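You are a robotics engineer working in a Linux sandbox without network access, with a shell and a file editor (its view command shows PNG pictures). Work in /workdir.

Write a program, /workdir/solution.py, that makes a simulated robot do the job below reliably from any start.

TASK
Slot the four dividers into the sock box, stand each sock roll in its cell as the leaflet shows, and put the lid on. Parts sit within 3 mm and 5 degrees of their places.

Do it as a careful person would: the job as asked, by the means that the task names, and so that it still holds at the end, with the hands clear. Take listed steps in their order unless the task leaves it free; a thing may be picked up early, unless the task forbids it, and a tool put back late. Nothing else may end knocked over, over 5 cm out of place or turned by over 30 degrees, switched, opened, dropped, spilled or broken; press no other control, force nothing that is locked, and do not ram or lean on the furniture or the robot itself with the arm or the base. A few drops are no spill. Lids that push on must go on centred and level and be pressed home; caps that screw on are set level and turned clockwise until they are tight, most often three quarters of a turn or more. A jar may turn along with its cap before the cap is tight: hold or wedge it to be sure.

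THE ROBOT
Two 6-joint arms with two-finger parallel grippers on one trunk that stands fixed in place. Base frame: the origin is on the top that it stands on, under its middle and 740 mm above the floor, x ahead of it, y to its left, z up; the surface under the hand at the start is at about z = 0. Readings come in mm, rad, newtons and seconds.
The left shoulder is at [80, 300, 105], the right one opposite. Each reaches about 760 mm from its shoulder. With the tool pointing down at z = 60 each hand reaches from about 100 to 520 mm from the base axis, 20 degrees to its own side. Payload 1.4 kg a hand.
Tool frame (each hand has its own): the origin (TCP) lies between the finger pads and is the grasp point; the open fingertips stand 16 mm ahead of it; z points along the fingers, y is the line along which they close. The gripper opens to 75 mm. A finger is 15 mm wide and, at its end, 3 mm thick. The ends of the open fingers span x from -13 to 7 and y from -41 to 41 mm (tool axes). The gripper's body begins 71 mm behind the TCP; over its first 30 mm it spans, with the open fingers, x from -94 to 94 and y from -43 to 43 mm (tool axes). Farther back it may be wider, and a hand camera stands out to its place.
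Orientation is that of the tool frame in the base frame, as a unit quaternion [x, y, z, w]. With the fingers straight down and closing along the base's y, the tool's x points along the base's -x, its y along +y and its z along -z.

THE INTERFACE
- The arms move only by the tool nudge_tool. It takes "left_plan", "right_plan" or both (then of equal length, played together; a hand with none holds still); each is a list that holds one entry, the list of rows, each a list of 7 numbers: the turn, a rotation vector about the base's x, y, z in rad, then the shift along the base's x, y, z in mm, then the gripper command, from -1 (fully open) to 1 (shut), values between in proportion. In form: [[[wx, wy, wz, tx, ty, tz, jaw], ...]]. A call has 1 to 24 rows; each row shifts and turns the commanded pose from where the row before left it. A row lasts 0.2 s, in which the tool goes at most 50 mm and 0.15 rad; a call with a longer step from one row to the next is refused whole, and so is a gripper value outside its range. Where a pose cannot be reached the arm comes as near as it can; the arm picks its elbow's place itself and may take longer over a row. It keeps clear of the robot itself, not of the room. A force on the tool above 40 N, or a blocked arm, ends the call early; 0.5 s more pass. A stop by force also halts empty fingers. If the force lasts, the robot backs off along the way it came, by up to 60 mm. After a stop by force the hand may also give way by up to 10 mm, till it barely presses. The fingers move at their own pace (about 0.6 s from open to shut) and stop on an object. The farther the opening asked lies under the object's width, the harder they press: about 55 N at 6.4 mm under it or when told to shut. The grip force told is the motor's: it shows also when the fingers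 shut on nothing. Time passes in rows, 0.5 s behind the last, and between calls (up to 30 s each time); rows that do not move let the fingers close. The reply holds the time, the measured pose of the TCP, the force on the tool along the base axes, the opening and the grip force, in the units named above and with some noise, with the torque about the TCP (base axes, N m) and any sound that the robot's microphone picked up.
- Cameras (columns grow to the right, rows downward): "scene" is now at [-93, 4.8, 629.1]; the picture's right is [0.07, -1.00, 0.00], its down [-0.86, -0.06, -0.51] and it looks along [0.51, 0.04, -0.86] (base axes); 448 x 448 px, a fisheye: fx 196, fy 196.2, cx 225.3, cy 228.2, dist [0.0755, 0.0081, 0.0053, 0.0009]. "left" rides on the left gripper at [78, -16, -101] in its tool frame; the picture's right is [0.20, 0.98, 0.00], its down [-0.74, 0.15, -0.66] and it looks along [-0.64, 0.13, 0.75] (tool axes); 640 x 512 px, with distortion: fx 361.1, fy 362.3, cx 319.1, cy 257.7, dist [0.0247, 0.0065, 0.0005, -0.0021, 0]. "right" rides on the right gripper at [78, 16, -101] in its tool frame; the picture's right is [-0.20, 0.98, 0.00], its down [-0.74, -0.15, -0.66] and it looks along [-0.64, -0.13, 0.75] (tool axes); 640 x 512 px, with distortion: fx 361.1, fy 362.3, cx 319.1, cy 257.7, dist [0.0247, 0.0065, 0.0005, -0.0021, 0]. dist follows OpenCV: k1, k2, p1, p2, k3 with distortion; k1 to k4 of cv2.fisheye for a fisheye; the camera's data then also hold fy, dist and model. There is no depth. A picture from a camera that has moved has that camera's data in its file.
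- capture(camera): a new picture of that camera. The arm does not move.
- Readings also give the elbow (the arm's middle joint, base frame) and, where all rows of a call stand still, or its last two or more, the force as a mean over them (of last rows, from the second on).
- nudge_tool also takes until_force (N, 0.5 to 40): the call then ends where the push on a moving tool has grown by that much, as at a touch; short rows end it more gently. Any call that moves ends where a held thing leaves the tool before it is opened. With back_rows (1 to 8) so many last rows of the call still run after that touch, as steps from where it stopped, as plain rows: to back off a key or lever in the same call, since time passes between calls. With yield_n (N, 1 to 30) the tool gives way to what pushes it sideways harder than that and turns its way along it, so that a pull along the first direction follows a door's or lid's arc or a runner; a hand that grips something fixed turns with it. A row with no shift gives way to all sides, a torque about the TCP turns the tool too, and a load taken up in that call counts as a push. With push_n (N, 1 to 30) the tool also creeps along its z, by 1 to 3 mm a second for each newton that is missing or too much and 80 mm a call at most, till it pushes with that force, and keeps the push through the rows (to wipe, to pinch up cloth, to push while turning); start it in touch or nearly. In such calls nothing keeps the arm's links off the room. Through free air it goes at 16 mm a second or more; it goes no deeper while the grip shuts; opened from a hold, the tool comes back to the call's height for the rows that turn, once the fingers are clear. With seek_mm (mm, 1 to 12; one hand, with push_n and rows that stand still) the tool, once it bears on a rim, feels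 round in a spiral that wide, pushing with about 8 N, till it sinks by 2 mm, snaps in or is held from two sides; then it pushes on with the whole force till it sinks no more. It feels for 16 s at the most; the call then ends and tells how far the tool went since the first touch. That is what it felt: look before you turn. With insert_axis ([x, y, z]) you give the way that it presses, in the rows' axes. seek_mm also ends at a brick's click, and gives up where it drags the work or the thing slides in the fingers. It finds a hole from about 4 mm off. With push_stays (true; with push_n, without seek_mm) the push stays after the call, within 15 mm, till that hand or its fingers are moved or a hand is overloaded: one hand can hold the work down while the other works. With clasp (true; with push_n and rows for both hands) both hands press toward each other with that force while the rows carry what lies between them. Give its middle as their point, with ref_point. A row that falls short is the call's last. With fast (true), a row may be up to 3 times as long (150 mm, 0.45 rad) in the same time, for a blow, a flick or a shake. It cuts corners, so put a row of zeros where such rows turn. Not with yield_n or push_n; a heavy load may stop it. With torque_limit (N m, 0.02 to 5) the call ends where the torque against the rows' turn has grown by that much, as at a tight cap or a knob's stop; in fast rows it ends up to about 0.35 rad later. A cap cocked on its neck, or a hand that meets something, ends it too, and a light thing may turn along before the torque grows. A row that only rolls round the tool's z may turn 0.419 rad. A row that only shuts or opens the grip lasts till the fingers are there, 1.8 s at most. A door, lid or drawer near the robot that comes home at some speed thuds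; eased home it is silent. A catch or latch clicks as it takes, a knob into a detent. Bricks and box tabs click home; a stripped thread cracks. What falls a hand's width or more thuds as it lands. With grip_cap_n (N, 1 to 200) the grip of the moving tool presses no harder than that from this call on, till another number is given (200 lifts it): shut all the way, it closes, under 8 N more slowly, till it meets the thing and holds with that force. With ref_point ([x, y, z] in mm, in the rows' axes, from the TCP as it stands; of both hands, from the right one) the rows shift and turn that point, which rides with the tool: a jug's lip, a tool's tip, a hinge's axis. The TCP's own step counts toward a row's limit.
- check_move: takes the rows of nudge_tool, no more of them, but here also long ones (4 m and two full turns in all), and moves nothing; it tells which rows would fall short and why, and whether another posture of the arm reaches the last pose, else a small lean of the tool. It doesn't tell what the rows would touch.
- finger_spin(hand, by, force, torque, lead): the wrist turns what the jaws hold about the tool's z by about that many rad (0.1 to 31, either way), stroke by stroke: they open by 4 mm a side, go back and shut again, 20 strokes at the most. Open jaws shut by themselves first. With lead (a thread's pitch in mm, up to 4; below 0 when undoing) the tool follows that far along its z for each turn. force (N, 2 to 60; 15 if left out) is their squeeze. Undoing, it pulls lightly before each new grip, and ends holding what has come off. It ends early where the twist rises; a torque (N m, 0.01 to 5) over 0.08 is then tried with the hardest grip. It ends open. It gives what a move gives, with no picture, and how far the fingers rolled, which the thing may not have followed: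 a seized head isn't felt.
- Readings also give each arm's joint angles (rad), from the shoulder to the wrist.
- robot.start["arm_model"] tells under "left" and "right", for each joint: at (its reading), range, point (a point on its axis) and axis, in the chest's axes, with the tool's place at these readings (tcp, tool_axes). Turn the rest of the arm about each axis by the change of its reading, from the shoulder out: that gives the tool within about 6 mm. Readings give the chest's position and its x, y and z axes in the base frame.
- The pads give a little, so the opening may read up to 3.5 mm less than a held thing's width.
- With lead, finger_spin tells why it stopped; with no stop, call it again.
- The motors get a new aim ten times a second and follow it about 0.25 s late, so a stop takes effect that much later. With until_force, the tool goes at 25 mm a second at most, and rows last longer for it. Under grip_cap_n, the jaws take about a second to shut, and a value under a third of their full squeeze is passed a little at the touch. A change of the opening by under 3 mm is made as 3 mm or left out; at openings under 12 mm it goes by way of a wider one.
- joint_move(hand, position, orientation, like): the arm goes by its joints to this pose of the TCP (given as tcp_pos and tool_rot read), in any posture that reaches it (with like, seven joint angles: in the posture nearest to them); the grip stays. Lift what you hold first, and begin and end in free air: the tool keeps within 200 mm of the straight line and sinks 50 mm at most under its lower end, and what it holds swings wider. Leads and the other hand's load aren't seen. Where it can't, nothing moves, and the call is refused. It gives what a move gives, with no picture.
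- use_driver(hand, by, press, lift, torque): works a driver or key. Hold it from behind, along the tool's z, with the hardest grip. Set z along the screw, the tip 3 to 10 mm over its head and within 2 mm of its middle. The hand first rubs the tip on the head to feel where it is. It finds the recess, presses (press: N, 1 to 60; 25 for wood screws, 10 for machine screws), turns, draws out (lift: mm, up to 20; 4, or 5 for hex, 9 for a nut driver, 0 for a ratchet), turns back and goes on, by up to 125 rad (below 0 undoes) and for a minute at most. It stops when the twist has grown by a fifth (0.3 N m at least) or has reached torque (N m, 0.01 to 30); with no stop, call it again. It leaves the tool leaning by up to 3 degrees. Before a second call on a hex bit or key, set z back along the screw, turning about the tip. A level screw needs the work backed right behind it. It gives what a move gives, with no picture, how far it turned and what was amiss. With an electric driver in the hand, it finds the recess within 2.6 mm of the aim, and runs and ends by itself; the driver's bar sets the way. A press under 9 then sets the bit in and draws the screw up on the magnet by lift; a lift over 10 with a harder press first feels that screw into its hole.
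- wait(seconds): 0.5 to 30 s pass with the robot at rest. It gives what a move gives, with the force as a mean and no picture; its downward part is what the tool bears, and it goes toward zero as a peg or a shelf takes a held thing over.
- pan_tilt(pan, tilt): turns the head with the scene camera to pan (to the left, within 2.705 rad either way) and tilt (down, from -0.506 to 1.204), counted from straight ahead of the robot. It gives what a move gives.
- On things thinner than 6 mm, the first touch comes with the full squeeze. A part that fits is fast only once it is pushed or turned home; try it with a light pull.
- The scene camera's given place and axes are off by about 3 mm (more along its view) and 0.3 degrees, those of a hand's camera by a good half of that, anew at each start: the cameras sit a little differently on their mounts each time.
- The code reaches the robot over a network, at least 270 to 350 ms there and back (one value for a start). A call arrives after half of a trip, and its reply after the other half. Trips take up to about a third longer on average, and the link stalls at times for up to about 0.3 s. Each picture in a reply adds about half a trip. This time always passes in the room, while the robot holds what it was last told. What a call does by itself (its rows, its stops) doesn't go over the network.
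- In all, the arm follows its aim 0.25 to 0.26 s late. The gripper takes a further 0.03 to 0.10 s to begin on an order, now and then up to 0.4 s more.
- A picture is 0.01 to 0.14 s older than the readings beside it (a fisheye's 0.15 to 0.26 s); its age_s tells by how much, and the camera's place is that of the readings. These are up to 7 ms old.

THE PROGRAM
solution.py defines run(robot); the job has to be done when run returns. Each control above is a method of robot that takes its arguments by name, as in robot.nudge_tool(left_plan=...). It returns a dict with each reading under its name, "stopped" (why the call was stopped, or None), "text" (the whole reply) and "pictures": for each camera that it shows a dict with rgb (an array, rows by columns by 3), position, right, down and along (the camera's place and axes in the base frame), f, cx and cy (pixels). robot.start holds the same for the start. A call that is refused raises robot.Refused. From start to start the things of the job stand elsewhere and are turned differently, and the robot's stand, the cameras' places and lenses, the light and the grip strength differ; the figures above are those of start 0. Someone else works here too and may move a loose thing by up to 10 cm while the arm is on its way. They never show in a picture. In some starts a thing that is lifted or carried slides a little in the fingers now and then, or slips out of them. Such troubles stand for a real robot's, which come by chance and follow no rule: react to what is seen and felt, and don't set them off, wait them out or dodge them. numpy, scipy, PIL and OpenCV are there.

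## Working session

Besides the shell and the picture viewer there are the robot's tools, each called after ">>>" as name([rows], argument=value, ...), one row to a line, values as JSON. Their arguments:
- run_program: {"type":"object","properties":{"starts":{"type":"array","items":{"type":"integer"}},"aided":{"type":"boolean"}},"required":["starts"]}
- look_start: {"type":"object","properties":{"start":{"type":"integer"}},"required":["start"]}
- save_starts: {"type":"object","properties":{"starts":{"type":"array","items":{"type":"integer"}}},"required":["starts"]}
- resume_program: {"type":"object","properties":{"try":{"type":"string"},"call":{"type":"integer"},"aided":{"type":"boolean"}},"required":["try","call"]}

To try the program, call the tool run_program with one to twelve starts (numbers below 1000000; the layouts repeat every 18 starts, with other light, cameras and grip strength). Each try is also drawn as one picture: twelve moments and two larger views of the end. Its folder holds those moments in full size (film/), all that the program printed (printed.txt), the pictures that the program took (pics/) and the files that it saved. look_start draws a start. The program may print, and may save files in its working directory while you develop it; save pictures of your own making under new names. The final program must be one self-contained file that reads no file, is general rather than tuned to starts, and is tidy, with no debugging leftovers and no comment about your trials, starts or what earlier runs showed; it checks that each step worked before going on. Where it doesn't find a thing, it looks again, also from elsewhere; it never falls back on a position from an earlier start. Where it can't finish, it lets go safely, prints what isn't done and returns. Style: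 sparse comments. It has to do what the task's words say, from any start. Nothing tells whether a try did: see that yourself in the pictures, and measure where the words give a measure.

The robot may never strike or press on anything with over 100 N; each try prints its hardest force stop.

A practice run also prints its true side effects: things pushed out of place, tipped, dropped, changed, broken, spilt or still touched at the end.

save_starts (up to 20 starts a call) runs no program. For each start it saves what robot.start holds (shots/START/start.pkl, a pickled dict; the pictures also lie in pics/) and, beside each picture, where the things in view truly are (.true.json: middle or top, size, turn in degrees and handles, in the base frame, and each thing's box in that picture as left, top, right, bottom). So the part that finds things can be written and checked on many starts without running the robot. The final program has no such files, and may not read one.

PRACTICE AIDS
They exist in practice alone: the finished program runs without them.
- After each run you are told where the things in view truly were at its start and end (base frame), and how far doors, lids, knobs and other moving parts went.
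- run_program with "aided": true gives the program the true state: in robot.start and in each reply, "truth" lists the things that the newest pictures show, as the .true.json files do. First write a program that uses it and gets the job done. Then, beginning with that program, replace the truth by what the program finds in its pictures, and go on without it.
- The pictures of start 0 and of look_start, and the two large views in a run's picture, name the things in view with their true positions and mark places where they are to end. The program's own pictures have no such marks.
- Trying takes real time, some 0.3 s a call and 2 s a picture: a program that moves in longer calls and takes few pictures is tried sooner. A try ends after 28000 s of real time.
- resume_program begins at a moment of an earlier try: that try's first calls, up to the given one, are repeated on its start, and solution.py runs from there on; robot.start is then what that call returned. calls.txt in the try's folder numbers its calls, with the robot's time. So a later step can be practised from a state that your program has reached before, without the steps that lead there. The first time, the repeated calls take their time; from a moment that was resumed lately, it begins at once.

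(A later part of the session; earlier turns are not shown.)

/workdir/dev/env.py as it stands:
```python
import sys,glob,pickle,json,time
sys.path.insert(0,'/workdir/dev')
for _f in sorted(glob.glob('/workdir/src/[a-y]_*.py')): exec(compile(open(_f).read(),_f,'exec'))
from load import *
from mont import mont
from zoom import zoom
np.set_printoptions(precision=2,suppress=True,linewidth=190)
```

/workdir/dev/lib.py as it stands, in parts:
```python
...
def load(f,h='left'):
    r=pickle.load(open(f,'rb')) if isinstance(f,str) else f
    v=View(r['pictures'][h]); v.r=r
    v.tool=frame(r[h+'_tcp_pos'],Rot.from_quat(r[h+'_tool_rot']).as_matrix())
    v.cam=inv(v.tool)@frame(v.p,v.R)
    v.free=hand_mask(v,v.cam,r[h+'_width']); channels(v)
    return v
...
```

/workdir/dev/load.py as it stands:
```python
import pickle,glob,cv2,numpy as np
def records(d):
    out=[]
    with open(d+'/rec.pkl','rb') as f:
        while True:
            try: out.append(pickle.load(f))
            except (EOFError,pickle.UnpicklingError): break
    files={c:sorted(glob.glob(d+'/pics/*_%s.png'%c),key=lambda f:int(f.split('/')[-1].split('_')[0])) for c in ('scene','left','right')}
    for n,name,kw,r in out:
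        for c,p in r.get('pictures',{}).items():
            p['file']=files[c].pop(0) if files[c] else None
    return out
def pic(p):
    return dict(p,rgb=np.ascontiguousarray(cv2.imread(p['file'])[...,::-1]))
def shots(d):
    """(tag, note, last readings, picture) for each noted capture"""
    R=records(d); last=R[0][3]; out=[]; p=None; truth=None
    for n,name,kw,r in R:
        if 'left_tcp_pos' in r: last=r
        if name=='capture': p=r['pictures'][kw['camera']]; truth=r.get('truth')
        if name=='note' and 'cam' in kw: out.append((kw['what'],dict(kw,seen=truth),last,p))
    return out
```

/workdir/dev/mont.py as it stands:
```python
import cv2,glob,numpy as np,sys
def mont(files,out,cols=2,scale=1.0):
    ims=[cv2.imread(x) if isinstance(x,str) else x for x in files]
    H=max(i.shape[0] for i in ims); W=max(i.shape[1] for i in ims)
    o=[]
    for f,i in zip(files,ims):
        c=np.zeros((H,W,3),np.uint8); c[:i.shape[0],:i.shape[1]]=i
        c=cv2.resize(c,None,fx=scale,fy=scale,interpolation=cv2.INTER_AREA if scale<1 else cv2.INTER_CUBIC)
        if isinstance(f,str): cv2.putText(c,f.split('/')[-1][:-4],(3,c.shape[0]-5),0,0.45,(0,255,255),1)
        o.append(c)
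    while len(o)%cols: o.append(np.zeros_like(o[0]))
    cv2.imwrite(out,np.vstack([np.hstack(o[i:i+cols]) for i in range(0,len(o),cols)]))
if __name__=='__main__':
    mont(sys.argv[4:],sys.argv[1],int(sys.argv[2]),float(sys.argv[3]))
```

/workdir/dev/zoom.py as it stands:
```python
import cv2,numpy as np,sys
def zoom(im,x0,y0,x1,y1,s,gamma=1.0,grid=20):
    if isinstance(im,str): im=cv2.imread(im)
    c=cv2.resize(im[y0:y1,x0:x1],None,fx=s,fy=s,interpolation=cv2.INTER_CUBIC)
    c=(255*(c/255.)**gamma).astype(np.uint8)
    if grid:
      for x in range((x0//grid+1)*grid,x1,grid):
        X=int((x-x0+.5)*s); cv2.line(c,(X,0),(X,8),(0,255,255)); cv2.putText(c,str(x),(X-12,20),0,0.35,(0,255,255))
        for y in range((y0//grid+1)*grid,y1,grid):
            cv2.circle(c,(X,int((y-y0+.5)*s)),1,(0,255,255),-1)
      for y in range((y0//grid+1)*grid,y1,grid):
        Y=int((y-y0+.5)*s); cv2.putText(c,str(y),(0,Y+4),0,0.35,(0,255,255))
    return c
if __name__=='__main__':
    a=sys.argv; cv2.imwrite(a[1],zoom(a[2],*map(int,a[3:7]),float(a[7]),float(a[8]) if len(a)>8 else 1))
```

```bash
cd /workdir && cat dev/dbg.py dev/r1.py dev/off.py dev/ed.py; cat dev/opt.txt
```

```text
import sys as _sys, copy as _copy, traceback as _tb
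np.set_printoptions(precision=1, suppress=True, linewidth=220)
_os.makedirs('dbg', exist_ok=True)
_LOG = open('log.txt', 'w')
def log(*a):
    print(*a, file=_LOG); _LOG.flush()
def _where(k=2):
    f, out = _sys._getframe(k), []
    while f is not None:
        if f.f_code.co_name in ('slot', 'slotted', 'stands', 'cover', 'covers', 'take', 'calibrate', 'read_leaflet', 'find_dividers', 'find_rolls', 'carry', 'drag', 'pick_lid', 'recover', 'lift', 'grasp', 'relay', 'withdraw', 'rescue'): out.append('%s:%d' % (f.f_code.co_name, f.f_lineno))
        f = f.f_back
    return '/'.join(out[::-1])
def _dump(job, name, light=False, **extra):
    def plain(o, drop=()): return {k: v for k, v in o.__dict__.items() if k not in ('robot', 'edges', 'kin', 'held', 'arms', 'parts', 'left', 'right', 'fixtures', 'fix', 'stand') + drop}
    S = dict(job=plain(job, ('top', 'hints', 'unseen') if light else ()), things=[(type(t).__name__, plain(t)) for t in job.parts], fixtures=[s.__dict__ for s in job.fixtures],
             arms=[(plain(a, ('reply',) if light else ()), a.kin.__dict__, job.parts.index(a.held) if a.held in job.parts else None) for a in job.arms], **extra)
    try: _pickle.dump(S, open(name, 'wb'))
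    except Exception as e: log('DUMP FAILED', e)
def _restore(name, robot):
    S = _pickle.load(open(name, 'rb'))
    def make(c, d):
        o = c.__new__(c); o.__dict__.update(d); return o
    job = make(Job, S['job']); job.robot = robot; job.fixtures = [make(Solid, d) for d in S['fixtures']]
    job.parts = [make(globals()[c], d) for c, d in S['things']]
    for t in job.parts:
        if isinstance(t, Divider): t.edges = Divider(t.name, t.T).edges
    job.arms = []
    for d, k, h in S['arms']:
        a = make(Arm, d); a.kin = make(Kinematics, k); a.robot = robot; a.stand = [post(a.kin.base, 63, 120), block(frame(a.kin.base - Y * 50 * a.side), [47, 63], 50)]; a.__dict__.setdefault("barred", []); a.held = None if h is None else job.parts[h]; job.arms.append(a)
    job.left, job.right = job.arms
    return job, S
_views = []
_U = np.array([DEG] * 3 + [1] * 3)
def _draw():
    while _views:
        n, tag, v = _views.pop(0)
        im = (255 * (np.clip(v.rgb[..., ::-1], 0, 255) / 255) ** 0.8).astype(np.uint8).copy()
        for k, f in enumerate(getattr(v, 'fits', [])):
            if hasattr(f, 'uv'):
                for u, hh, vv in zip(f.uv, f.hit, f.free):
                    if vv: cv2.circle(im, tuple(int(x) for x in u.round()), 1, ((0, 255, 0) if f.model is box_edges else (255, 255, 0)) if hh else (0, 0, 255), -1)
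        for r in getattr(v, 'rolls', []): cv2.circle(im, tuple(int(x) for x in v.project(r.T[:3, 3] + Z * ROLL_H)), 3, (255, 0, 255), -1)
        cv2.putText(im, '%d %s' % (n, tag), (5, 500), 0, 0.6, (255, 255, 255), 2)
        cv2.imwrite('dbg/%03d.jpg' % n, im)
_fit = Fit.__init__
def _dbg_fit(f, view, model, *a, **k):
    _fit(f, view, model, *a, **k); f.model = model
    view.__dict__.setdefault('fits', []).append(f)
    if model is not box_edges and not view.fisheye:
        log('     fit %s: hits %d share %.2f strain %.1f d' % (_where(), f.hits, f.share, f.strain), getattr(f, 'd', np.zeros(6)) / _U, 'sd', np.sqrt(np.diag(f.C)) / _U)
Fit.__init__ = _dbg_fit
_look, _alook = Job.look, Arm.look
def _dbg_alook(self, *a):
    self._v = v = _alook(self, *a); return v
def _dbg_look(self, arm, *a, **k):
    _draw()
    n, tag = self.robot._n + 1, _where()
    _dump(self, 'dbg/%03d.pkl' % n, True, tag=tag, hand=arm.name)
    before = arm.pose()
    Arm.look = _dbg_alook
    try: return _look(self, arm, *a, **k)
    finally:
        v = arm.__dict__.pop('_v', None)
        if v:
            _views.append((n, tag, v)); f = (getattr(v, 'fits', None) or [None])[0]
            log('%3d %-5s %-30s' % (n, arm.name, tag), 'box %s hits %3d share %.2f strain %4.1f' % ('ok' if f.good else '--', f.hits, f.share, f.strain) if f else '', 'moved', (arm.pose() - before)[:3, 3], 'tcp', arm.pose()[:3, 3], 'w %.1f' % arm.width, 'rolls', len(self.loose(Roll)))
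Job.look = _dbg_look
_settle = Arm.settle
def _dbg_settle(self, goal, *a, **k):
    n = self.robot._n; e0 = untwist(inv(self.pose()) @ goal)
    _settle(self, goal, *a, **k)
    log('     settle %s calls %d from' % (_where(), self.robot._n - n), e0 / _U, 'to', untwist(inv(self.pose()) @ goal) / _U, 'F', self.force)
Arm.settle = _dbg_settle
_glide = Arm.glide
def _dbg_glide(self, goal, *a, **k):
    _glide(self, goal, *a, **k)
    log('     glide %d %s z %.1f left' % (self.robot._n, _where(), goal[2, 3]), untwist(inv(self.pose()) @ goal) / _U, 'F', self.force)
Arm.glide = _dbg_glide
_sink = Arm.sink
def _dbg_sink(self, *a, **k):
    r = _sink(self, *a, **k); log('     sink %s left %.1f' % (_where(), r), 'F', self.force); return r
Arm.sink = _dbg_sink
_choose = Job.choose
def _dbg_choose(self, arm, thing, *a, **k):
    t0 = _time.process_time(); r = _choose(self, arm, thing, *a, **k)
    if r[1] is None: log('     choose', arm.name, thing, thing.T[:3, 3], 'none')
    else:
        def yl(T): return '(yaw %.0f lean %.0f)' % (np.arctan2(-T[0, 1], T[1, 1]) / DEG, np.arccos(np.clip(-T[2, 2], -1, 1)) / DEG)
        log('     choose', arm.name, thing, thing.T[:3, 3], 'cost %.0f' % r[0], r[1][:3, 3], yl(thing.T @ r[1]), yl(r[2] @ r[1]), 't %.1f' % (_time.process_time() - t0))
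    return r
Job.choose = _dbg_choose
def _wrap_check(name):
    f = getattr(Job, name)
    def g(self, arm, part):
        r = f(self, arm, part); e = untwist(inv(self.box @ part.seat) @ part.T) / _U
        log('CHECK', self.robot._n, part, r, (part.T - self.box @ part.seat)[:3, 3], e[:3]); return r
    setattr(Job, name, g)
for _n in ('slotted', 'stands', 'covers'): _wrap_check(_n)
_complain = Job.complain
def _dbg_complain(self, t):
    _complain(self, t); _draw(); _dump(self, 'dbg/trouble_%03d.pkl_' % self.robot._n)
    log('TROUBLE', self.robot._n, repr(t), '/'.join('%s:%d' % (f.name, f.lineno) for f in _tb.extract_tb(t.__traceback__) if 'dbg' not in f.name))
Job.complain = _dbg_complain
def checkpoint(job, step):
    _draw(); _dump(job, 'cp_%03d.pkl' % job.robot._n, step=step); log('CHECKPOINT call', job.robot._n, 'step', step, 'cpu %.0f' % _time.process_time())
_search = Arm.search
def _dbg_search(self, a, b, free):
    t0 = _time.process_time()
    try: r = None; r = _search(self, a, b, free); return r
    finally: log('SEARCH', _where(), self.name, a, b, 'vias', r and len(r), 'cpu %.1f' % (_time.process_time() - t0))
Arm.search = _dbg_search

def run(robot):
    robot = Recorder(robot)
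    opt = eval(open('/workdir/dev/opt.txt').read())
    if opt.get('resume'):
        job, S = _restore(opt['resume'], robot); first = S['step']
        for a in job.arms: a.read(robot.start)
    else: job, first = Job(robot), -1
    if first >= 0 or job.attempt(job.read_leaflet):
        log(job.plan)
        rolls = [(Roll, name, cell) for name, cell in zip(job.plan, CELLS)]
        for k, step in enumerate(SLOTS + rolls + rolls + [COVER]):
            if k >= first and k in opt.get('steps', range(99)):
                checkpoint(job, k)
                if not job.attempt(job.assemble, *step) and (job.left.held or not job.seated(step[2])): log('GIVEN UP'); print('GIVEN UP', k); break
    checkpoint(job, 99)
    for arm in job.arms: job.withdraw(arm)
    print('checked', sum(p.checked for p in job.parts), 'calls', robot._n); _draw()
"""Offline access to the looks of a run."""
exec(open('/workdir/dev/env.py').read())
import os
_src=open('/workdir/dev/dbg.py').read(); _pickle=pickle
exec(_src[_src.index('def _restore'):_src.index('_views = []')])
class Rb:
    def __init__(s,p): s.p=p
    def capture(s,camera): return dict(pictures={camera:pic(s.p)})
def looks(d,match='',only=None):
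    R={n:r for n,name,kw,r in records(d) if name=='capture'}
    cp=sorted(glob.glob(d+'/cp_*.pkl'))
    full=pickle.load(open(cp[0],'rb'))['job'] if cp else {}
    for f in sorted(glob.glob(d+'/dbg/[0-9]*.pkl'),key=lambda f:int(os.path.basename(f)[:-4])):
        n=int(os.path.basename(f)[:-4]); S=pickle.load(open(f,'rb'))
        if match in S['tag'] and n in R and (only is None or n in only):
            p=R[n]['pictures'][S['hand']]
            job,S=_restore(f,Rb(p))
            for k in ('top','hints','unseen'):
                if k in full: setattr(job,k,full[k].copy())
            job.truth=R[n].get('truth'); job.file=p['file']
            yield n,S['tag'],job,[a for a in job.arms if a.name==S['hand']][0]
def marks(v,fits,box=None,k=3,gamma=0.8):
    im=(255*(np.clip(v.rgb[...,::-1],0,255)/255)**gamma).astype(np.uint8).copy()
    x0,y0,x1,y1=box or (0,0,640,512); im=cv2.resize(im[y0:y1,x0:x1],None,fx=k,fy=k,interpolation=cv2.INTER_CUBIC)
    for f in fits:
        if hasattr(f,'uv'):
            for u,hh,vv in zip(f.uv,f.hit,f.free):
                cv2.circle(im,tuple(int(x) for x in ((u-[x0,y0]+.5)*k-.5).round()),1,((255,255,0) if hh else (0,0,255)) if vv else (255,0,0),-1)
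    return im
def sub(f,a,b,n=1):
    f='/workdir/src/'+{'a':'a_geom','b':'b_arm','c':'c_view','d':'d_find','e':'e_things','f':'f_job','z':'z_run'}[f]+'.py'
    s=open(f).read(); assert s.count(a)>=1,(f,a); s=s.replace(a,b) if n==0 else s.replace(a,b,n); open(f,'w').write(s)
def between(f,a,b,new):
    f='/workdir/src/'+{'a':'a_geom','b':'b_arm','c':'c_view','d':'d_find','e':'e_things','f':'f_job','z':'z_run'}[f]+'.py'
    s=open(f).read(); i=s.index(a); j=s.index(b,i); open(f,'w').write(s[:i]+new+s[j:])
{}
```

```bash
cd /workdir && ls runs/034_start70 | head -50 | tr '\n' ' '; grep -n "TROUBLE\|CHECKPOINT" runs/034_start70/log.txt | cut -c1-200 | tail -42; tail -40 runs/034_start70/log.txt | cut -c1-250
```

```text
calls.txt cp_015.pkl cp_1047.pkl cp_1078.pkl cp_1109.pkl cp_114.pkl cp_1194.pkl cp_1254.pkl cp_1256.pkl cp_1258.pkl cp_1260.pkl cp_1262.pkl cp_1264.pkl cp_1266.pkl cp_1268.pkl cp_1270.pkl cp_1272.pkl cp_1464.pkl cp_195.pkl cp_237.pkl cp_293.pkl cp_443.pkl cp_849.pkl cp_922.pkl cp_993.pkl dbg film film.png log.txt pics printed.txt rec.pkl solution.py 7:CHECKPOINT call 15 step 0 cpu 4
50:TROUBLE 63 Trouble('the box is not where it was') attempt:1531/assemble:1501/slot:1351/look:1092
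92:CHECKPOINT call 114 step 1 cpu 12
177:CHECKPOINT call 195 step 2 cpu 15
219:CHECKPOINT call 237 step 3 cpu 17
224:TROUBLE 239 Trouble('the short divider is not where it was') attempt:1531/assemble:1498/take:1213/locate:1195
268:CHECKPOINT call 293 step 4 cpu 21
340:CHECKPOINT call 443 step 5 cpu 44
352:TROUBLE 466 Trouble('the grey roll was not found') attempt:1531/assemble:1497
393:TROUBLE 551 Trouble('the grey roll was not found') attempt:1531/assemble:1497
433:TROUBLE 635 Trouble('the grey roll was not found') attempt:1531/assemble:1497
472:TROUBLE 718 Trouble('the grey roll was not found') attempt:1531/assemble:1497
524:TROUBLE 790 Trouble('the grey roll is not where it was') attempt:1531/assemble:1498/take:1213/locate:1195
546:CHECKPOINT call 849 step 6 cpu 127
581:CHECKPOINT call 922 step 7 cpu 129
616:CHECKPOINT call 993 step 8 cpu 132
641:CHECKPOINT call 1047 step 9 cpu 134
655:CHECKPOINT call 1078 step 10 cpu 135
670:CHECKPOINT call 1109 step 11 cpu 136
726:CHECKPOINT call 1194 step 12 cpu 150
751:CHECKPOINT call 1254 step 13 cpu 151
754:CHECKPOINT call 1256 step 14 cpu 152
757:CHECKPOINT call 1258 step 15 cpu 152
760:CHECKPOINT call 1260 step 16 cpu 152
763:CHECKPOINT call 1262 step 17 cpu 153
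766:CHECKPOINT call 1264 step 18 cpu 153
769:CHECKPOINT call 1266 step 19 cpu 153
772:CHECKPOINT call 1268 step 20 cpu 154
775:CHECKPOINT call 1270 step 21 cpu 154
778:CHECKPOINT call 1272 step 22 cpu 154
802:TROUBLE 1298 Trouble('the box lid is not where it was') attempt:1531/assemble:1496/pick_lid:1423/locate:1195
826:TROUBLE 1331 Trouble('the box lid is not where it was') attempt:1531/assemble:1496/pick_lid:1423/locate:1195
850:TROUBLE 1364 Trouble('the box lid is not where it was') attempt:1531/assemble:1496/pick_lid:1423/locate:1195
874:TROUBLE 1397 Trouble('the box lid is not where it was') attempt:1531/assemble:1496/pick_lid:1423/locate:1195
899:TROUBLE 1431 Trouble('the box lid is not where it was') attempt:1531/assemble:1496/pick_lid:1423/locate:1195
923:TROUBLE 1464 Trouble('the box lid is not where it was') attempt:1531/assemble:1496/pick_lid:1423/locate:1195
925:CHECKPOINT call 1464 step 99 cpu 167
     glide 1418 pick_lid:1426/drag:1453 z 33.3 left [ 0.1  0.   0.2 -0.1 -0.2  0.3] F [12.  -2.5  0.1]
     glide 1419 pick_lid:1426/drag:1453 z 33.4 left [ 0.  -0.2 -0.   0.2 -0.1  0.3] F [ 1.7 -0.6 -1.1]
     glide 1420 pick_lid:1426/drag:1453 z 33.5 left [-0.  -0.1  0.  -0.5 -0.1 -0.2] F [-0.3 -0.3 -2.6]
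     glide 1421 pick_lid:1426/drag:1453 z 33.6 left [ 0.   0.  -0.1  0.7 -0.6  0.9] F [-5.5  1.3 -3.2]
     glide 1422 pick_lid:1426/drag:1453 z 33.7 left [-0.  -0.1 -0.   0.4  0.7  0. ] F [-3.2  1.1 -2.6]
     glide 1423 pick_lid:1426/drag:1453 z 33.8 left [-0.  -0.2 -0.  -0.9 -0.2 -0.5] F [ 0.8 -0.8 -3.6]
     glide 1424 pick_lid:1426/drag:1453 z 33.8 left [ 0.1 -0.1  0.1 -0.3 -0.3  0.9] F [ 1.1  0.5 -2.2]
     glide 1425 pick_lid:1426/drag:1453 z 33.9 left [ 0.1 -0.   0.1 -0.1  0.  -0.1] F [-1.  -0.2 -1.5]
     glide 1426 pick_lid:1426/drag:1453 z 33.9 left [ 0.  -0.2 -0.1 -0.8  0.6 -0.6] F [ 0.6  0.1 -1.5]
     glide 1427 pick_lid:1426/drag:1453 z 34.0 left [-0.  -0.2 -0.1  0.1  0.6  0.5] F [-7.3  0.6 -2.2]
     glide 1428 pick_lid:1426/drag:1453 z 34.0 left [ 0.2 -0.  -0.2  1.8  0.   1.4] F [-4.8  0.9 -1.8]
1431 left  pick_lid:1423                  box ok hits  41 share 0.75 strain  1.8 moved [-0.1  1.5  0.6] tcp [530.4 186.9 111.7] w 74.9 rolls 0
     fit pick_lid:1423: hits 184 share 0.49 strain 71.4 d [ -1.5   1.    7.9   8.1 -42.5   8. ] sd [0.1 0.1 0.2 0.8 0.7 0.4]
TROUBLE 1431 Trouble('the box lid is not where it was') attempt:1531/assemble:1496/pick_lid:1423/locate:1195
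1440 left  pick_lid:1423                  box -- hits   0 share 0.00 strain  0.0 moved [ 0.3 -1.4 -0.5] tcp [607.8 246.1 137.6] w 74.9 rolls 0
     fit pick_lid:1423: hits 346 share 0.99 strain 0.5 d [ 0.  -0.   0.2  2.8 -4.2  1. ] sd [0.  0.1 0.  0.1 0.2 0.2]
     choose left box lid [779.6 256.    1. ] none
     glide 1445 pick_lid:1426/drag:1451 z 34.8 left [ 0.2  0.2 -0.1  3.  -2.3  2.7] F [ 2.9 -0.5  3. ]
     sink pick_lid:1426/drag:1451 left 12.4 F [ 2.9 -0.5  3. ]
     glide 1446 pick_lid:1426/drag:1453 z 35.4 left [ 0.1 -0.   0.   0.6 -0.5  0.3] F [ 7.3 -2.2 -0.7]
     glide 1447 pick_lid:1426/drag:1453 z 35.5 left [ 0.2  0.  -0.   0.2 -0.1 -0.4] F [ 5.4 -1.8 -1.9]
     glide 1448 pick_lid:1426/drag:1453 z 35.7 left [ 0.1 -0.2  0.  -0.6  0.4 -0.5] F [ 2.9 -0.7 -3. ]
     glide 1449 pick_lid:1426/drag:1453 z 35.8 left [ 0.1 -0.2 -0.   0.5 -0.1  0.5] F [ 7.5 -2.7 -0.7]
     glide 1450 pick_lid:1426/drag:1453 z 35.9 left [ 0.1 -0.1 -0.2  0.4  0.5 -1.1] F [ 9.5 -2.3 -0.8]
     glide 1451 pick_lid:1426/drag:1453 z 36.0 left [ 0.1 -0.2 -0.  -0.2  0.3 -0.6] F [-1.2 -0.1 -3.2]
     glide 1452 pick_lid:1426/drag:1453 z 36.2 left [ 0.2 -0.1  0.  -0.1  0.7  0.4] F [ 4.3 -0.3 -1. ]
     glide 1453 pick_lid:1426/drag:1453 z 36.3 left [ 0.1 -0.1 -0.1 -0.2  0.1 -0.6] F [-3.1  0.  -3.1]
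     glide 1454 pick_lid:1426/drag:1453 z 36.3 left [ 0.  -0.2 -0.1  0.   1.3 -0.3] F [-0.9 -0.6 -4.2]
     glide 1455 pick_lid:1426/drag:1453 z 36.4 left [-0.   0.  -0.   0.2  0.6 -0.1] F [-2.3 -0.1 -3.9]
     glide 1456 pick_lid:1426/drag:1453 z 36.5 left [ 0.1  0.1  0.1  0.4 -0.5  0.4] F [ 9.7 -2.4  0.5]
     glide 1457 pick_lid:1426/drag:1453 z 36.6 left [-0.1 -0.1 -0.1 -0.2  0.6  0.1] F [ 9.9 -2.6  0.6]
     glide 1458 pick_lid:1426/drag:1453 z 36.6 left [ 0.2  0.   0.1  0.6  1.  -0.3] F [12.3 -1.   1. ]
     glide 1459 pick_lid:1426/drag:1453 z 36.7 left [-0.  -0.1 -0.2 -0.5  0.3 -0.3] F [ 2.6 -1.3 -1. ]
     glide 1460 pick_lid:1426/drag:1453 z 36.7 left [ 0.3  0.2  0.1  0.9 -1.   0.1] F [ 6.8 -2.2  0. ]
     glide 1461 pick_lid:1426/drag:1453 z 36.8 left [ 0.  -0.2 -0.1 -0.1  0.5  0.4] F [-4.2  0.5 -2.5]
1464 left  pick_lid:1423                  box -- hits  15 share 0.94 strain  0.9 moved [ 0.  -0.1 -0. ] tcp [536.5 270.9 124.5] w 74.9 rolls 0
     fit pick_lid:1423: hits 165 share 0.44 strain 98.0 d [ -2.2   0.8  11.8  -1.2 -39.    6.9] sd [0.1 0.1 0.2 0.4 0.7 0.4]
TROUBLE 1464 Trouble('the box lid is not where it was') attempt:1531/assemble:1496/pick_lid:1423/locate:1195
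GIVEN UP
CHECKPOINT call 1464 step 99 cpu 167
```

```bash
cd /workdir && awk '/step 22/{f=1} f' runs/034_start88/log.txt | cut -c1-220 | head -70; ls runs/034_start88 | tr '\n' ' '
```

```text
CHECKPOINT call 667 step 22 cpu 74
669 left  pick_lid:1423                  box -- hits   0 share 0.00 strain  0.0 moved [-0.3 -1.3  0.8] tcp [621.1 246.3 140.8] w 75.0 rolls 0
     fit pick_lid:1423: hits 349 share 0.99 strain 0.5 d [ 0.1  0.   0.8  0.8  2.8 -0.9] sd [0.  0.1 0.  0.1 0.2 0.2]
     choose left box lid [784.9 257.1  -0.9] none
     glide 674 pick_lid:1426/drag:1451 z 32.7 left [ 0.2 -0.  -0.1 -0.9 -1.2 -0.2] F [-0.4 -0.1  3.2]
     glide 675 pick_lid:1426/drag:1451 z 30.7 left [ 0.2  0.  -0.  -0.3 -0.4  0.3] F [-0.1 -0.4  3.2]
     glide 676 pick_lid:1426/drag:1451 z 28.7 left [ 0.1 -0.  -0.1 -0.7 -0.3  0.1] F [-0.7  0.2  3. ]
     glide 677 pick_lid:1426/drag:1451 z 26.7 left [ 0.2 -0.1 -0.1 -1.4 -0.5 -0.4] F [-4.6 -0.1  3. ]
     glide 678 pick_lid:1426/drag:1451 z 24.7 left [-0.6 -0.2  0.3 -1.1  1.9  0.1] F [3.6 0.1 2.8]
     glide 679 pick_lid:1426/drag:1451 z 22.7 left [-0.7 -0.1  0.3 -0.8  2.9  1.2] F [ 2.2 -0.3  4.3]
     glide 680 pick_lid:1426/drag:1451 z 21.0 left [-0.9 -0.   0.2 -1.8  4.8  1.4] F [-11.3   0.7   3.1]
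     sink pick_lid:1426/drag:1451 left 0.4 F [-11.3   0.7   3.1]
     glide 681 pick_lid:1426/drag:1453 z 21.2 left [-2.1  0.   0.2 -1.   7.3  0.3] F [10.  -1.6  1.1]
     glide 682 pick_lid:1426/drag:1453 z 21.4 left [-2.1 -0.   0.2 -1.8  8.5 -0.9] F [ 5.1 -0.8  1.2]
     glide 683 pick_lid:1426/drag:1453 z 21.5 left [-2.1 -0.1  0.1 -1.2  8.7  0.4] F [ 6.9 -1.  -1.1]
     glide 684 pick_lid:1426/drag:1453 z 21.6 left [-2.   0.1  0.2 -1.2  8.3  0.5] F [-1.2 -0.1 -1.4]
     glide 685 pick_lid:1426/drag:1453 z 21.7 left [-2.2 -0.1  0.1 -0.7  9.   0.3] F [ 5.2 -2.4 -1.7]
     glide 686 pick_lid:1426/drag:1453 z 21.8 left [-2.3  0.   0.2 -1.3  8.9  0.5] F [ 8.7 -1.   0.3]
     glide 687 pick_lid:1426/drag:1453 z 21.9 left [-1.8  0.   0.2 -0.4  7.9  1. ] F [ 1.2 -1.2  1. ]
     glide 688 pick_lid:1426/drag:1453 z 22.0 left [-2.2 -0.   0.1 -0.5  9.2  0.7] F [ 4.9 -2.  -0.8]
     glide 689 pick_lid:1426/drag:1453 z 22.1 left [-2.5 -0.   0.1 -1.3  9.4  0.6] F [ 1.6 -0.9 -1. ]
     glide 690 pick_lid:1426/drag:1453 z 22.2 left [-2.7  0.   0.  -2.  10.5 -0.7] F [-1.3 -1.1  1.7]
     glide 691 pick_lid:1426/drag:1453 z 22.3 left [-2.   0.1  0.2 -1.7  8.9  1. ] F [-0.6  0.1 -1.5]
     glide 692 pick_lid:1426/drag:1453 z 22.4 left [-2.3 -0.5  0.1 -2.9  9.7  0.8] F [-2.6 -0.1  0.8]
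     glide 693 pick_lid:1426/drag:1453 z 22.5 left [-2.3 -0.1  0.2 -1.7  9.6  1.2] F [ 7.5 -1.4  1.1]
     glide 694 pick_lid:1426/drag:1453 z 22.5 left [-2.3 -0.2  0.3 -1.5  9.5  0.5] F [-2.6 -0.6  0.2]
     glide 695 pick_lid:1426/drag:1453 z 22.6 left [-2.7 -0.2  0.1 -1.6 10.5  1.1] F [ 3.7 -1.5 -0.5]
     glide 696 pick_lid:1426/drag:1453 z 22.6 left [-2.9 -0.2  0.1 -1.8 10.6  0.4] F [ 7.7 -1.3  3.7]
699 left  pick_lid:1423                  box -- hits   0 share 0.00 strain  0.0 moved [-0. -0.  0.] tcp [574.4 257.6 152.8] w 75.0 rolls 0
     fit pick_lid:1423: hits 331 share 0.93 strain 4.1 d [  0.2   0.1   1.    3.1 -14.6  -0. ] sd [0.1 0.1 0.  0.1 0.2 0.2]
     choose left box lid [741.6 263.1  -1. ] none
     glide 704 pick_lid:1426/drag:1451 z 31.5 left [-0.   0.1 -0.1  0.7  0.9  0.6] F [5.3 0.7 1.9]
     glide 705 pick_lid:1426/drag:1451 z 29.5 left [-0.2 -0.  -0.   0.3  0.7 -0.8] F [-4.7 -1.   2.9]
     glide 706 pick_lid:1426/drag:1451 z 27.5 left [ 0.1  0.7 -0.   3.1 -0.2 -0.6] F [10.9  0.7  1.1]
     glide 707 pick_lid:1426/drag:1451 z 25.5 left [-0.2  1.2 -0.   4.1  0.7 -1. ] F [-0.4 -1.8  2.5]
     glide 708 pick_lid:1426/drag:1451 z 23.5 left [ 0.1  1.7 -0.1  6.8 -0.2 -1. ] F [2.8 0.2 2.6]
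     sink pick_lid:1426/drag:1451 left 4.2 F [2.8 0.2 2.6]
     glide 709 pick_lid:1426/drag:1453 z 23.7 left [-0.2  1.   0.   5.6  0.7  0.3] F [2.3 0.1 3.4]
     glide 710 pick_lid:1426/drag:1453 z 23.6 left [-0.   1.8  0.3  6.8  0.1 -1.9] F [ 0.5 -0.6  2.9]
     glide 711 pick_lid:1426/drag:1453 z 23.5 left [-0.1  1.2  0.   5.7  0.7  0.2] F [ 1.9 -0.5  2.6]
     glide 712 pick_lid:1426/drag:1453 z 23.4 left [-0.3  0.7 -0.1  4.1  1.6  1.4] F [ 0.5 -1.   4.1]
     glide 713 pick_lid:1426/drag:1453 z 23.3 left [-0.4  0.9 -0.   5.3  2.   1. ] F [-11.9  -2.5   2.7]
     glide 714 pick_lid:1426/drag:1453 z 23.2 left [-0.5  0.8 -0.1  4.6  2.3  0.7] F [-11.1  -2.    2.5]
     glide 715 pick_lid:1426/drag:1453 z 23.1 left [-0.4  0.9 -0.   5.1  2.4  0.4] F [ 0.1 -0.3  3.8]
     glide 716 pick_lid:1426/drag:1453 z 23.0 left [-0.6  0.9 -0.   4.6  2.4  0.6] F [ 0.  -1.1  3.6]
     glide 717 pick_lid:1426/drag:1453 z 22.8 left [-0.7  0.7 -0.1  4.5  2.6  0.9] F [-5.4 -1.8  2. ]
     glide 718 pick_lid:1426/drag:1453 z 22.8 left [-0.6  0.6 -0.1  4.1  3.   1.5] F [ 2.7 -1.3  3.9]
     glide 719 pick_lid:1426/drag:1453 z 22.8 left [-0.5  0.9  0.2  5.7  2.4  0.3] F [-12.   -2.3   0.2]
     glide 720 pick_lid:1426/drag:1453 z 22.8 left [-0.6  1.   0.1  5.3  2.4  0.6] F [-12.9  -4.6   1.4]
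     glide 721 pick_lid:1426/drag:1453 z 22.8 left [-0.6  1.1  0.1  5.5  2.7  0.1] F [-13.4  -4.    1. ]
     glide 722 pick_lid:1426/drag:1453 z 22.8 left [-0.7  1.2  0.1  5.6  3.1  0.1] F [-5.1 -2.5  2.5]
     glide 723 pick_lid:1426/drag:1453 z 22.8 left [-0.6  1.2  0.   5.5  2.8  0.7] F [3.8 0.3 2.6]
     glide 724 pick_lid:1426/drag:1453 z 22.8 left [-0.7  1.2  0.   5.8  2.8  0.8] F [-6.6 -2.2  0.8]
727 left  pick_lid:1423                  box -- hits   0 share 0.00 strain  0.0 moved [-0. -0.  0.] tcp [583.9 299.4 137.3] w 75.0 rolls 0
     fit pick_lid:1423: hits 354 share 1.00 strain 7.9 d [  0.   -0.1   0.7 -15.1 -15.8   1.6] sd [0.1 0.1 0.  0.2 0.2 0.2]
     choose left box lid [750.9 299.8   0.6] none
TROUBLE 727 Trouble('the lid is out of reach') attempt:1531/assemble:1496/pick_lid:1426/drag:1456
736 left  pick_lid:1423                  box -- hits   0 share 0.00 strain  0.0 moved [-0. -0.  0.] tcp [596.8 249.5 140.5] w 75.0 rolls 0
     fit pick_lid:1423: hits 359 share 0.99 strain 0.4 d [ 0.1  0.1  0.2 -2.9  1.5 -0.9] sd [0.1 0.1 0.  0.2 0.1 0.2]
     choose left box lid [750.4 300.3  -0.9] none
TROUBLE 736 Trouble('the lid is out of reach') attempt:1531/assemble:1496/pick_lid:1426/drag:1456
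745 left  pick_lid:1423                  box -- hits   0 share 0.00 strain  0.0 moved [-0. -0.  0.] tcp [608.7 287.4 112.8] w 75.0 rolls 0
     fit pick_lid:1423: hits 349 share 0.99 strain 0.1 d [ 0.  -0.   0.  -1.2 -0.9 -0.6] sd [0.  0.1 0.  0.1 0.1 0.1]
     choose left box lid [751.4 299.9  -0.6] none
TROUBLE 745 Trouble('the lid is out of reach') attempt:1531/assemble:1496/pick_lid:1426/drag:1456
754 left  pick_lid:1423                  box -- hits   0 share 0.00 strain  0.0 moved [-0. -0.  0.] tcp [553.7 280.3 159.8] w 75.0 rolls 0
     fit pick_lid:1423: hits 367 share 0.98 strain 0.1 d [ 0.1  0.1  0.1 -1.4 -0.3 -0.2] sd [0.1 0.1 0.  0.2 0.2 0.2]
     choose left box lid [750.8 300.   -0.2] none
TROUBLE 754 Trouble('the lid is out of reach') attempt:1531/assemble:1496/pick_lid:1426/drag:1456
763 left  pick_lid:1423                  box ok hits  52 share 0.80 strain  0.4 moved [-0.4 -0.3 -0.7] tcp [493.3 275.7 136.5] w 75.0 rolls 0
calls.txt cp_015.pkl cp_070.pkl cp_121.pkl cp_163.pkl cp_210.pkl cp_285.pkl cp_356.pkl cp_401.pkl cp_455.pkl cp_487.pkl cp_514.pkl cp_558.pkl cp_618.pkl cp_649.pkl cp_651.pkl cp_653.pkl cp_655.pkl cp_657.pkl cp_659.pkl cp_661.pkl cp_663.pkl cp_665.pkl cp_667.pkl cp_772.pkl dbg film film.png log.txt pics printed.txt rec.pkl solution.py 
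```

View /workdir/runs/034_start88/film.png

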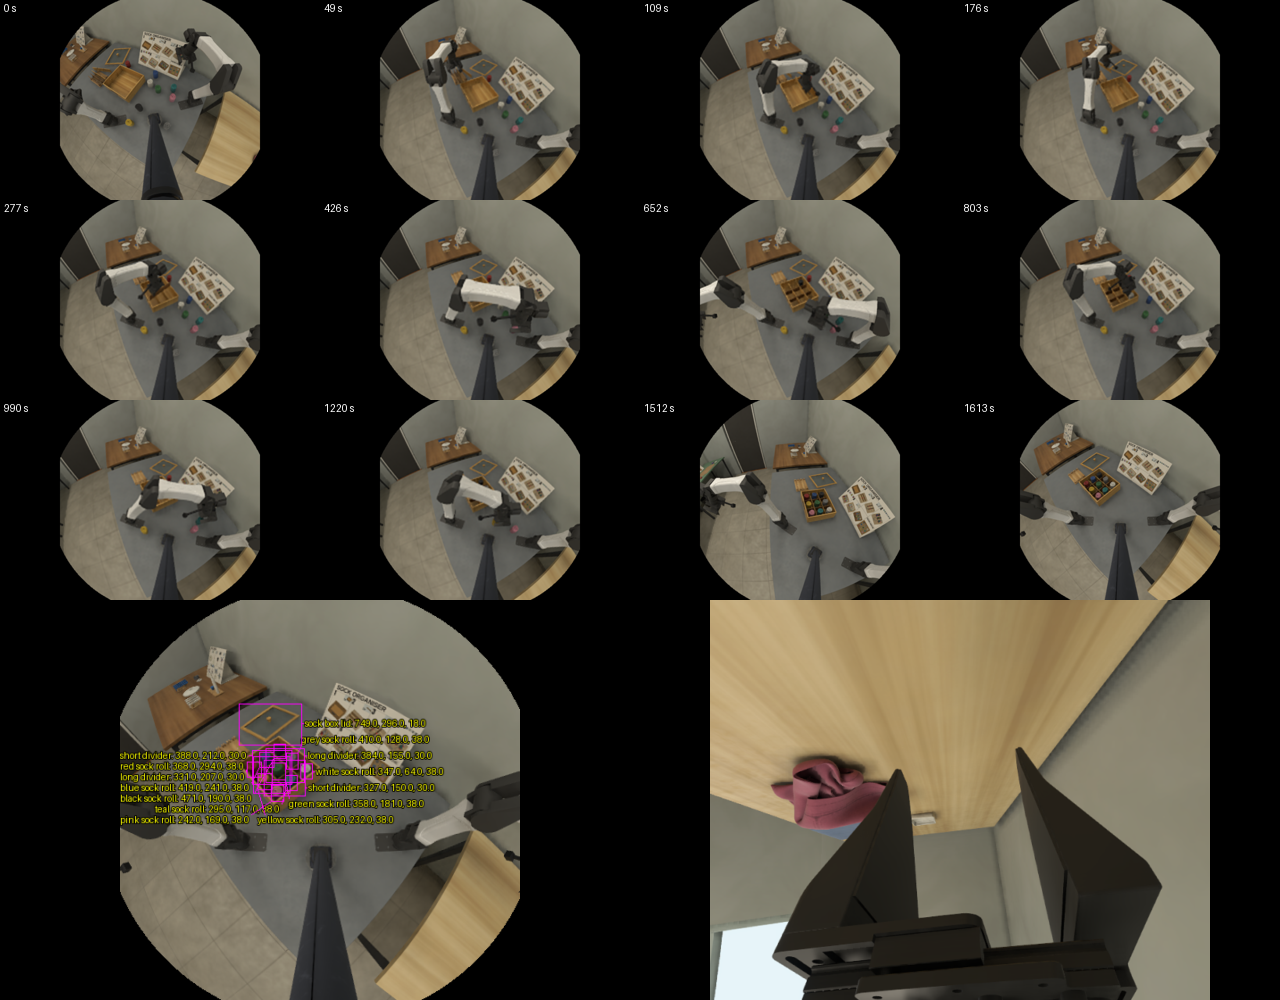

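```bash
cd /workdir && cat dev/env.py | head -40; ls shots | tr '\n' ' '; python3 - <<'E'
import json,glob
for f in glob.glob('shots/16/pics/*scene*.true.json')+glob.glob('shots/16/*scene*.true.json'):
    d=json.load(open(f))
    for t in (d if isinstance(d,list) else d.get('things',d)): print(t)
E
```

```text
import sys,glob,pickle,json,time
sys.path.insert(0,'/workdir/dev')
for _f in sorted(glob.glob('/workdir/src/[a-y]_*.py')): exec(compile(open(_f).read(),_f,'exec'))
from load import *
from mont import mont
from zoom import zoom
np.set_printoptions(precision=2,suppress=True,linewidth=190)
0 1 10 11 12 13 14 15 16 17 2 3 4 5 6 7 8 9 {'name': 'long divider', 'centre': [532.0, 444.0, 32.0], 'size': [258.0, 4.0, 48.0], 'yaw': -135.0, 'tilt': 0, 'foot_top_z': [8.0, 56.0], 'box': [113, 194, 140, 225]}
{'name': 'short divider', 'centre': [484.0, 492.0, 32.0], 'size': [216.0, 4.0, 48.0], 'yaw': -135.0, 'tilt': 0, 'foot_top_z': [8.0, 56.0], 'box': [103, 203, 126, 234]}
{'name': 'long divider', 'centre': [613.0, 428.0, 24.0], 'size': [258.0, 4.0, 48.0], 'yaw': -119.0, 'tilt': 0, 'foot_top_z': [0.0, 48.0], 'box': [116, 188, 154, 212]}
{'name': 'short divider', 'centre': [508.0, 468.0, 32.0], 'size': [216.0, 4.0, 48.0], 'yaw': -135.0, 'tilt': 0, 'foot_top_z': [8.0, 56.0], 'box': [109, 199, 132, 228]}
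{'name': 'black sock roll', 'centre': [108.0, 87.0, 32.0], 'size': [48.0, 48.0, 64.0], 'yaw': -92.0, 'tilt': 0, 'foot_top_z': [0.0, 64.0], 'box': [187, 292, 204, 311]}
{'name': 'grey sock roll', 'centre': [-61.0, -71.0, 32.0], 'size': [48.0, 48.0, 64.0], 'yaw': -18.0, 'tilt': 0, 'foot_top_z': [0.0, 64.0], 'box': [240, 347, 258, 365]}
{'name': 'white sock roll', 'centre': [288.0, -30.0, 32.0], 'size': [48.0, 48.0, 64.0], 'yaw': 155.0, 'tilt': 0, 'foot_top_z': [0.0, 64.0], 'box': [224, 244, 237, 262]}
{'name': 'blue sock roll', 'centre': [364.0, -90.0, 32.0], 'size': [48.0, 48.0, 64.0], 'yaw': -143.0, 'tilt': 0, 'foot_top_z': [0.0, 64.0], 'box': [238, 227, 251, 245]}
{'name': 'green sock roll', 'centre': [221.0, -79.0, 32.0], 'size': [48.0, 48.0, 64.0], 'yaw': 65.0, 'tilt': 0, 'foot_top_z': [0.0, 64.0], 'box': [237, 260, 252, 279]}
{'name': 'teal sock roll', 'centre': [201.0, -198.0, 32.0], 'size': [48.0, 48.0, 64.0], 'yaw': 18.0, 'tilt': 0, 'foot_top_z': [0.0, 64.0], 'box': [270, 264, 287, 283]}
{'name': 'red sock roll', 'centre': [565.0, 136.0, 32.0], 'size': [48.0, 48.0, 64.0], 'yaw': -159.0, 'tilt': 0, 'foot_top_z': [0.0, 64.0], 'box': [186, 193, 196, 210]}
{'name': 'yellow sock roll', 'centre': [20.0, 169.0, 32.0], 'size': [48.0, 48.0, 64.0], 'yaw': 74.0, 'tilt': 0, 'foot_top_z': [0.0, 64.0], 'box': [157, 320, 177, 339]}
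{'name': 'pink sock roll', 'centre': [123.0, -160.0, 32.0], 'size': [48.0, 48.0, 64.0], 'yaw': 179.0, 'tilt': 0, 'foot_top_z': [0.0, 64.0], 'box': [263, 285, 281, 305]}
{'name': 'sock box lid', 'centre': [783.0, 250.0, 18.0], 'size': [274.0, 232.0, 35.0], 'yaw': -20.0, 'tilt': 0, 'foot_top_z': [0.0, 35.0], 'box': [143, 161, 204, 200]}
{'name': 'leaflet', 'centre': [498.0, -180.0, 133.0], 'size': [420.0, 193.0, 265.0], 'yaw': -134.0, 'tilt': 0, 'foot_top_z': [0.0, 265.0], 'box': [212, 142, 325, 256]}
{'name': 'sock box', 'centre': [357.0, 180.0, 40.0], 'size': [274.0, 232.0, 80.0], 'yaw': -135.0, 'tilt': 0, 'foot_top_z': [0.0, 80.0], 'box': [130, 199, 221, 286]}
```

```bash
cd /workdir && python3 dev/mont.py /tmp/m.png 2 1 runs/034_start88/dbg/669.jpg runs/034_start88/dbg/699.jpg runs/034_start88/dbg/727.jpg runs/034_start88/dbg/763.jpg
```

```text
(no output)
```

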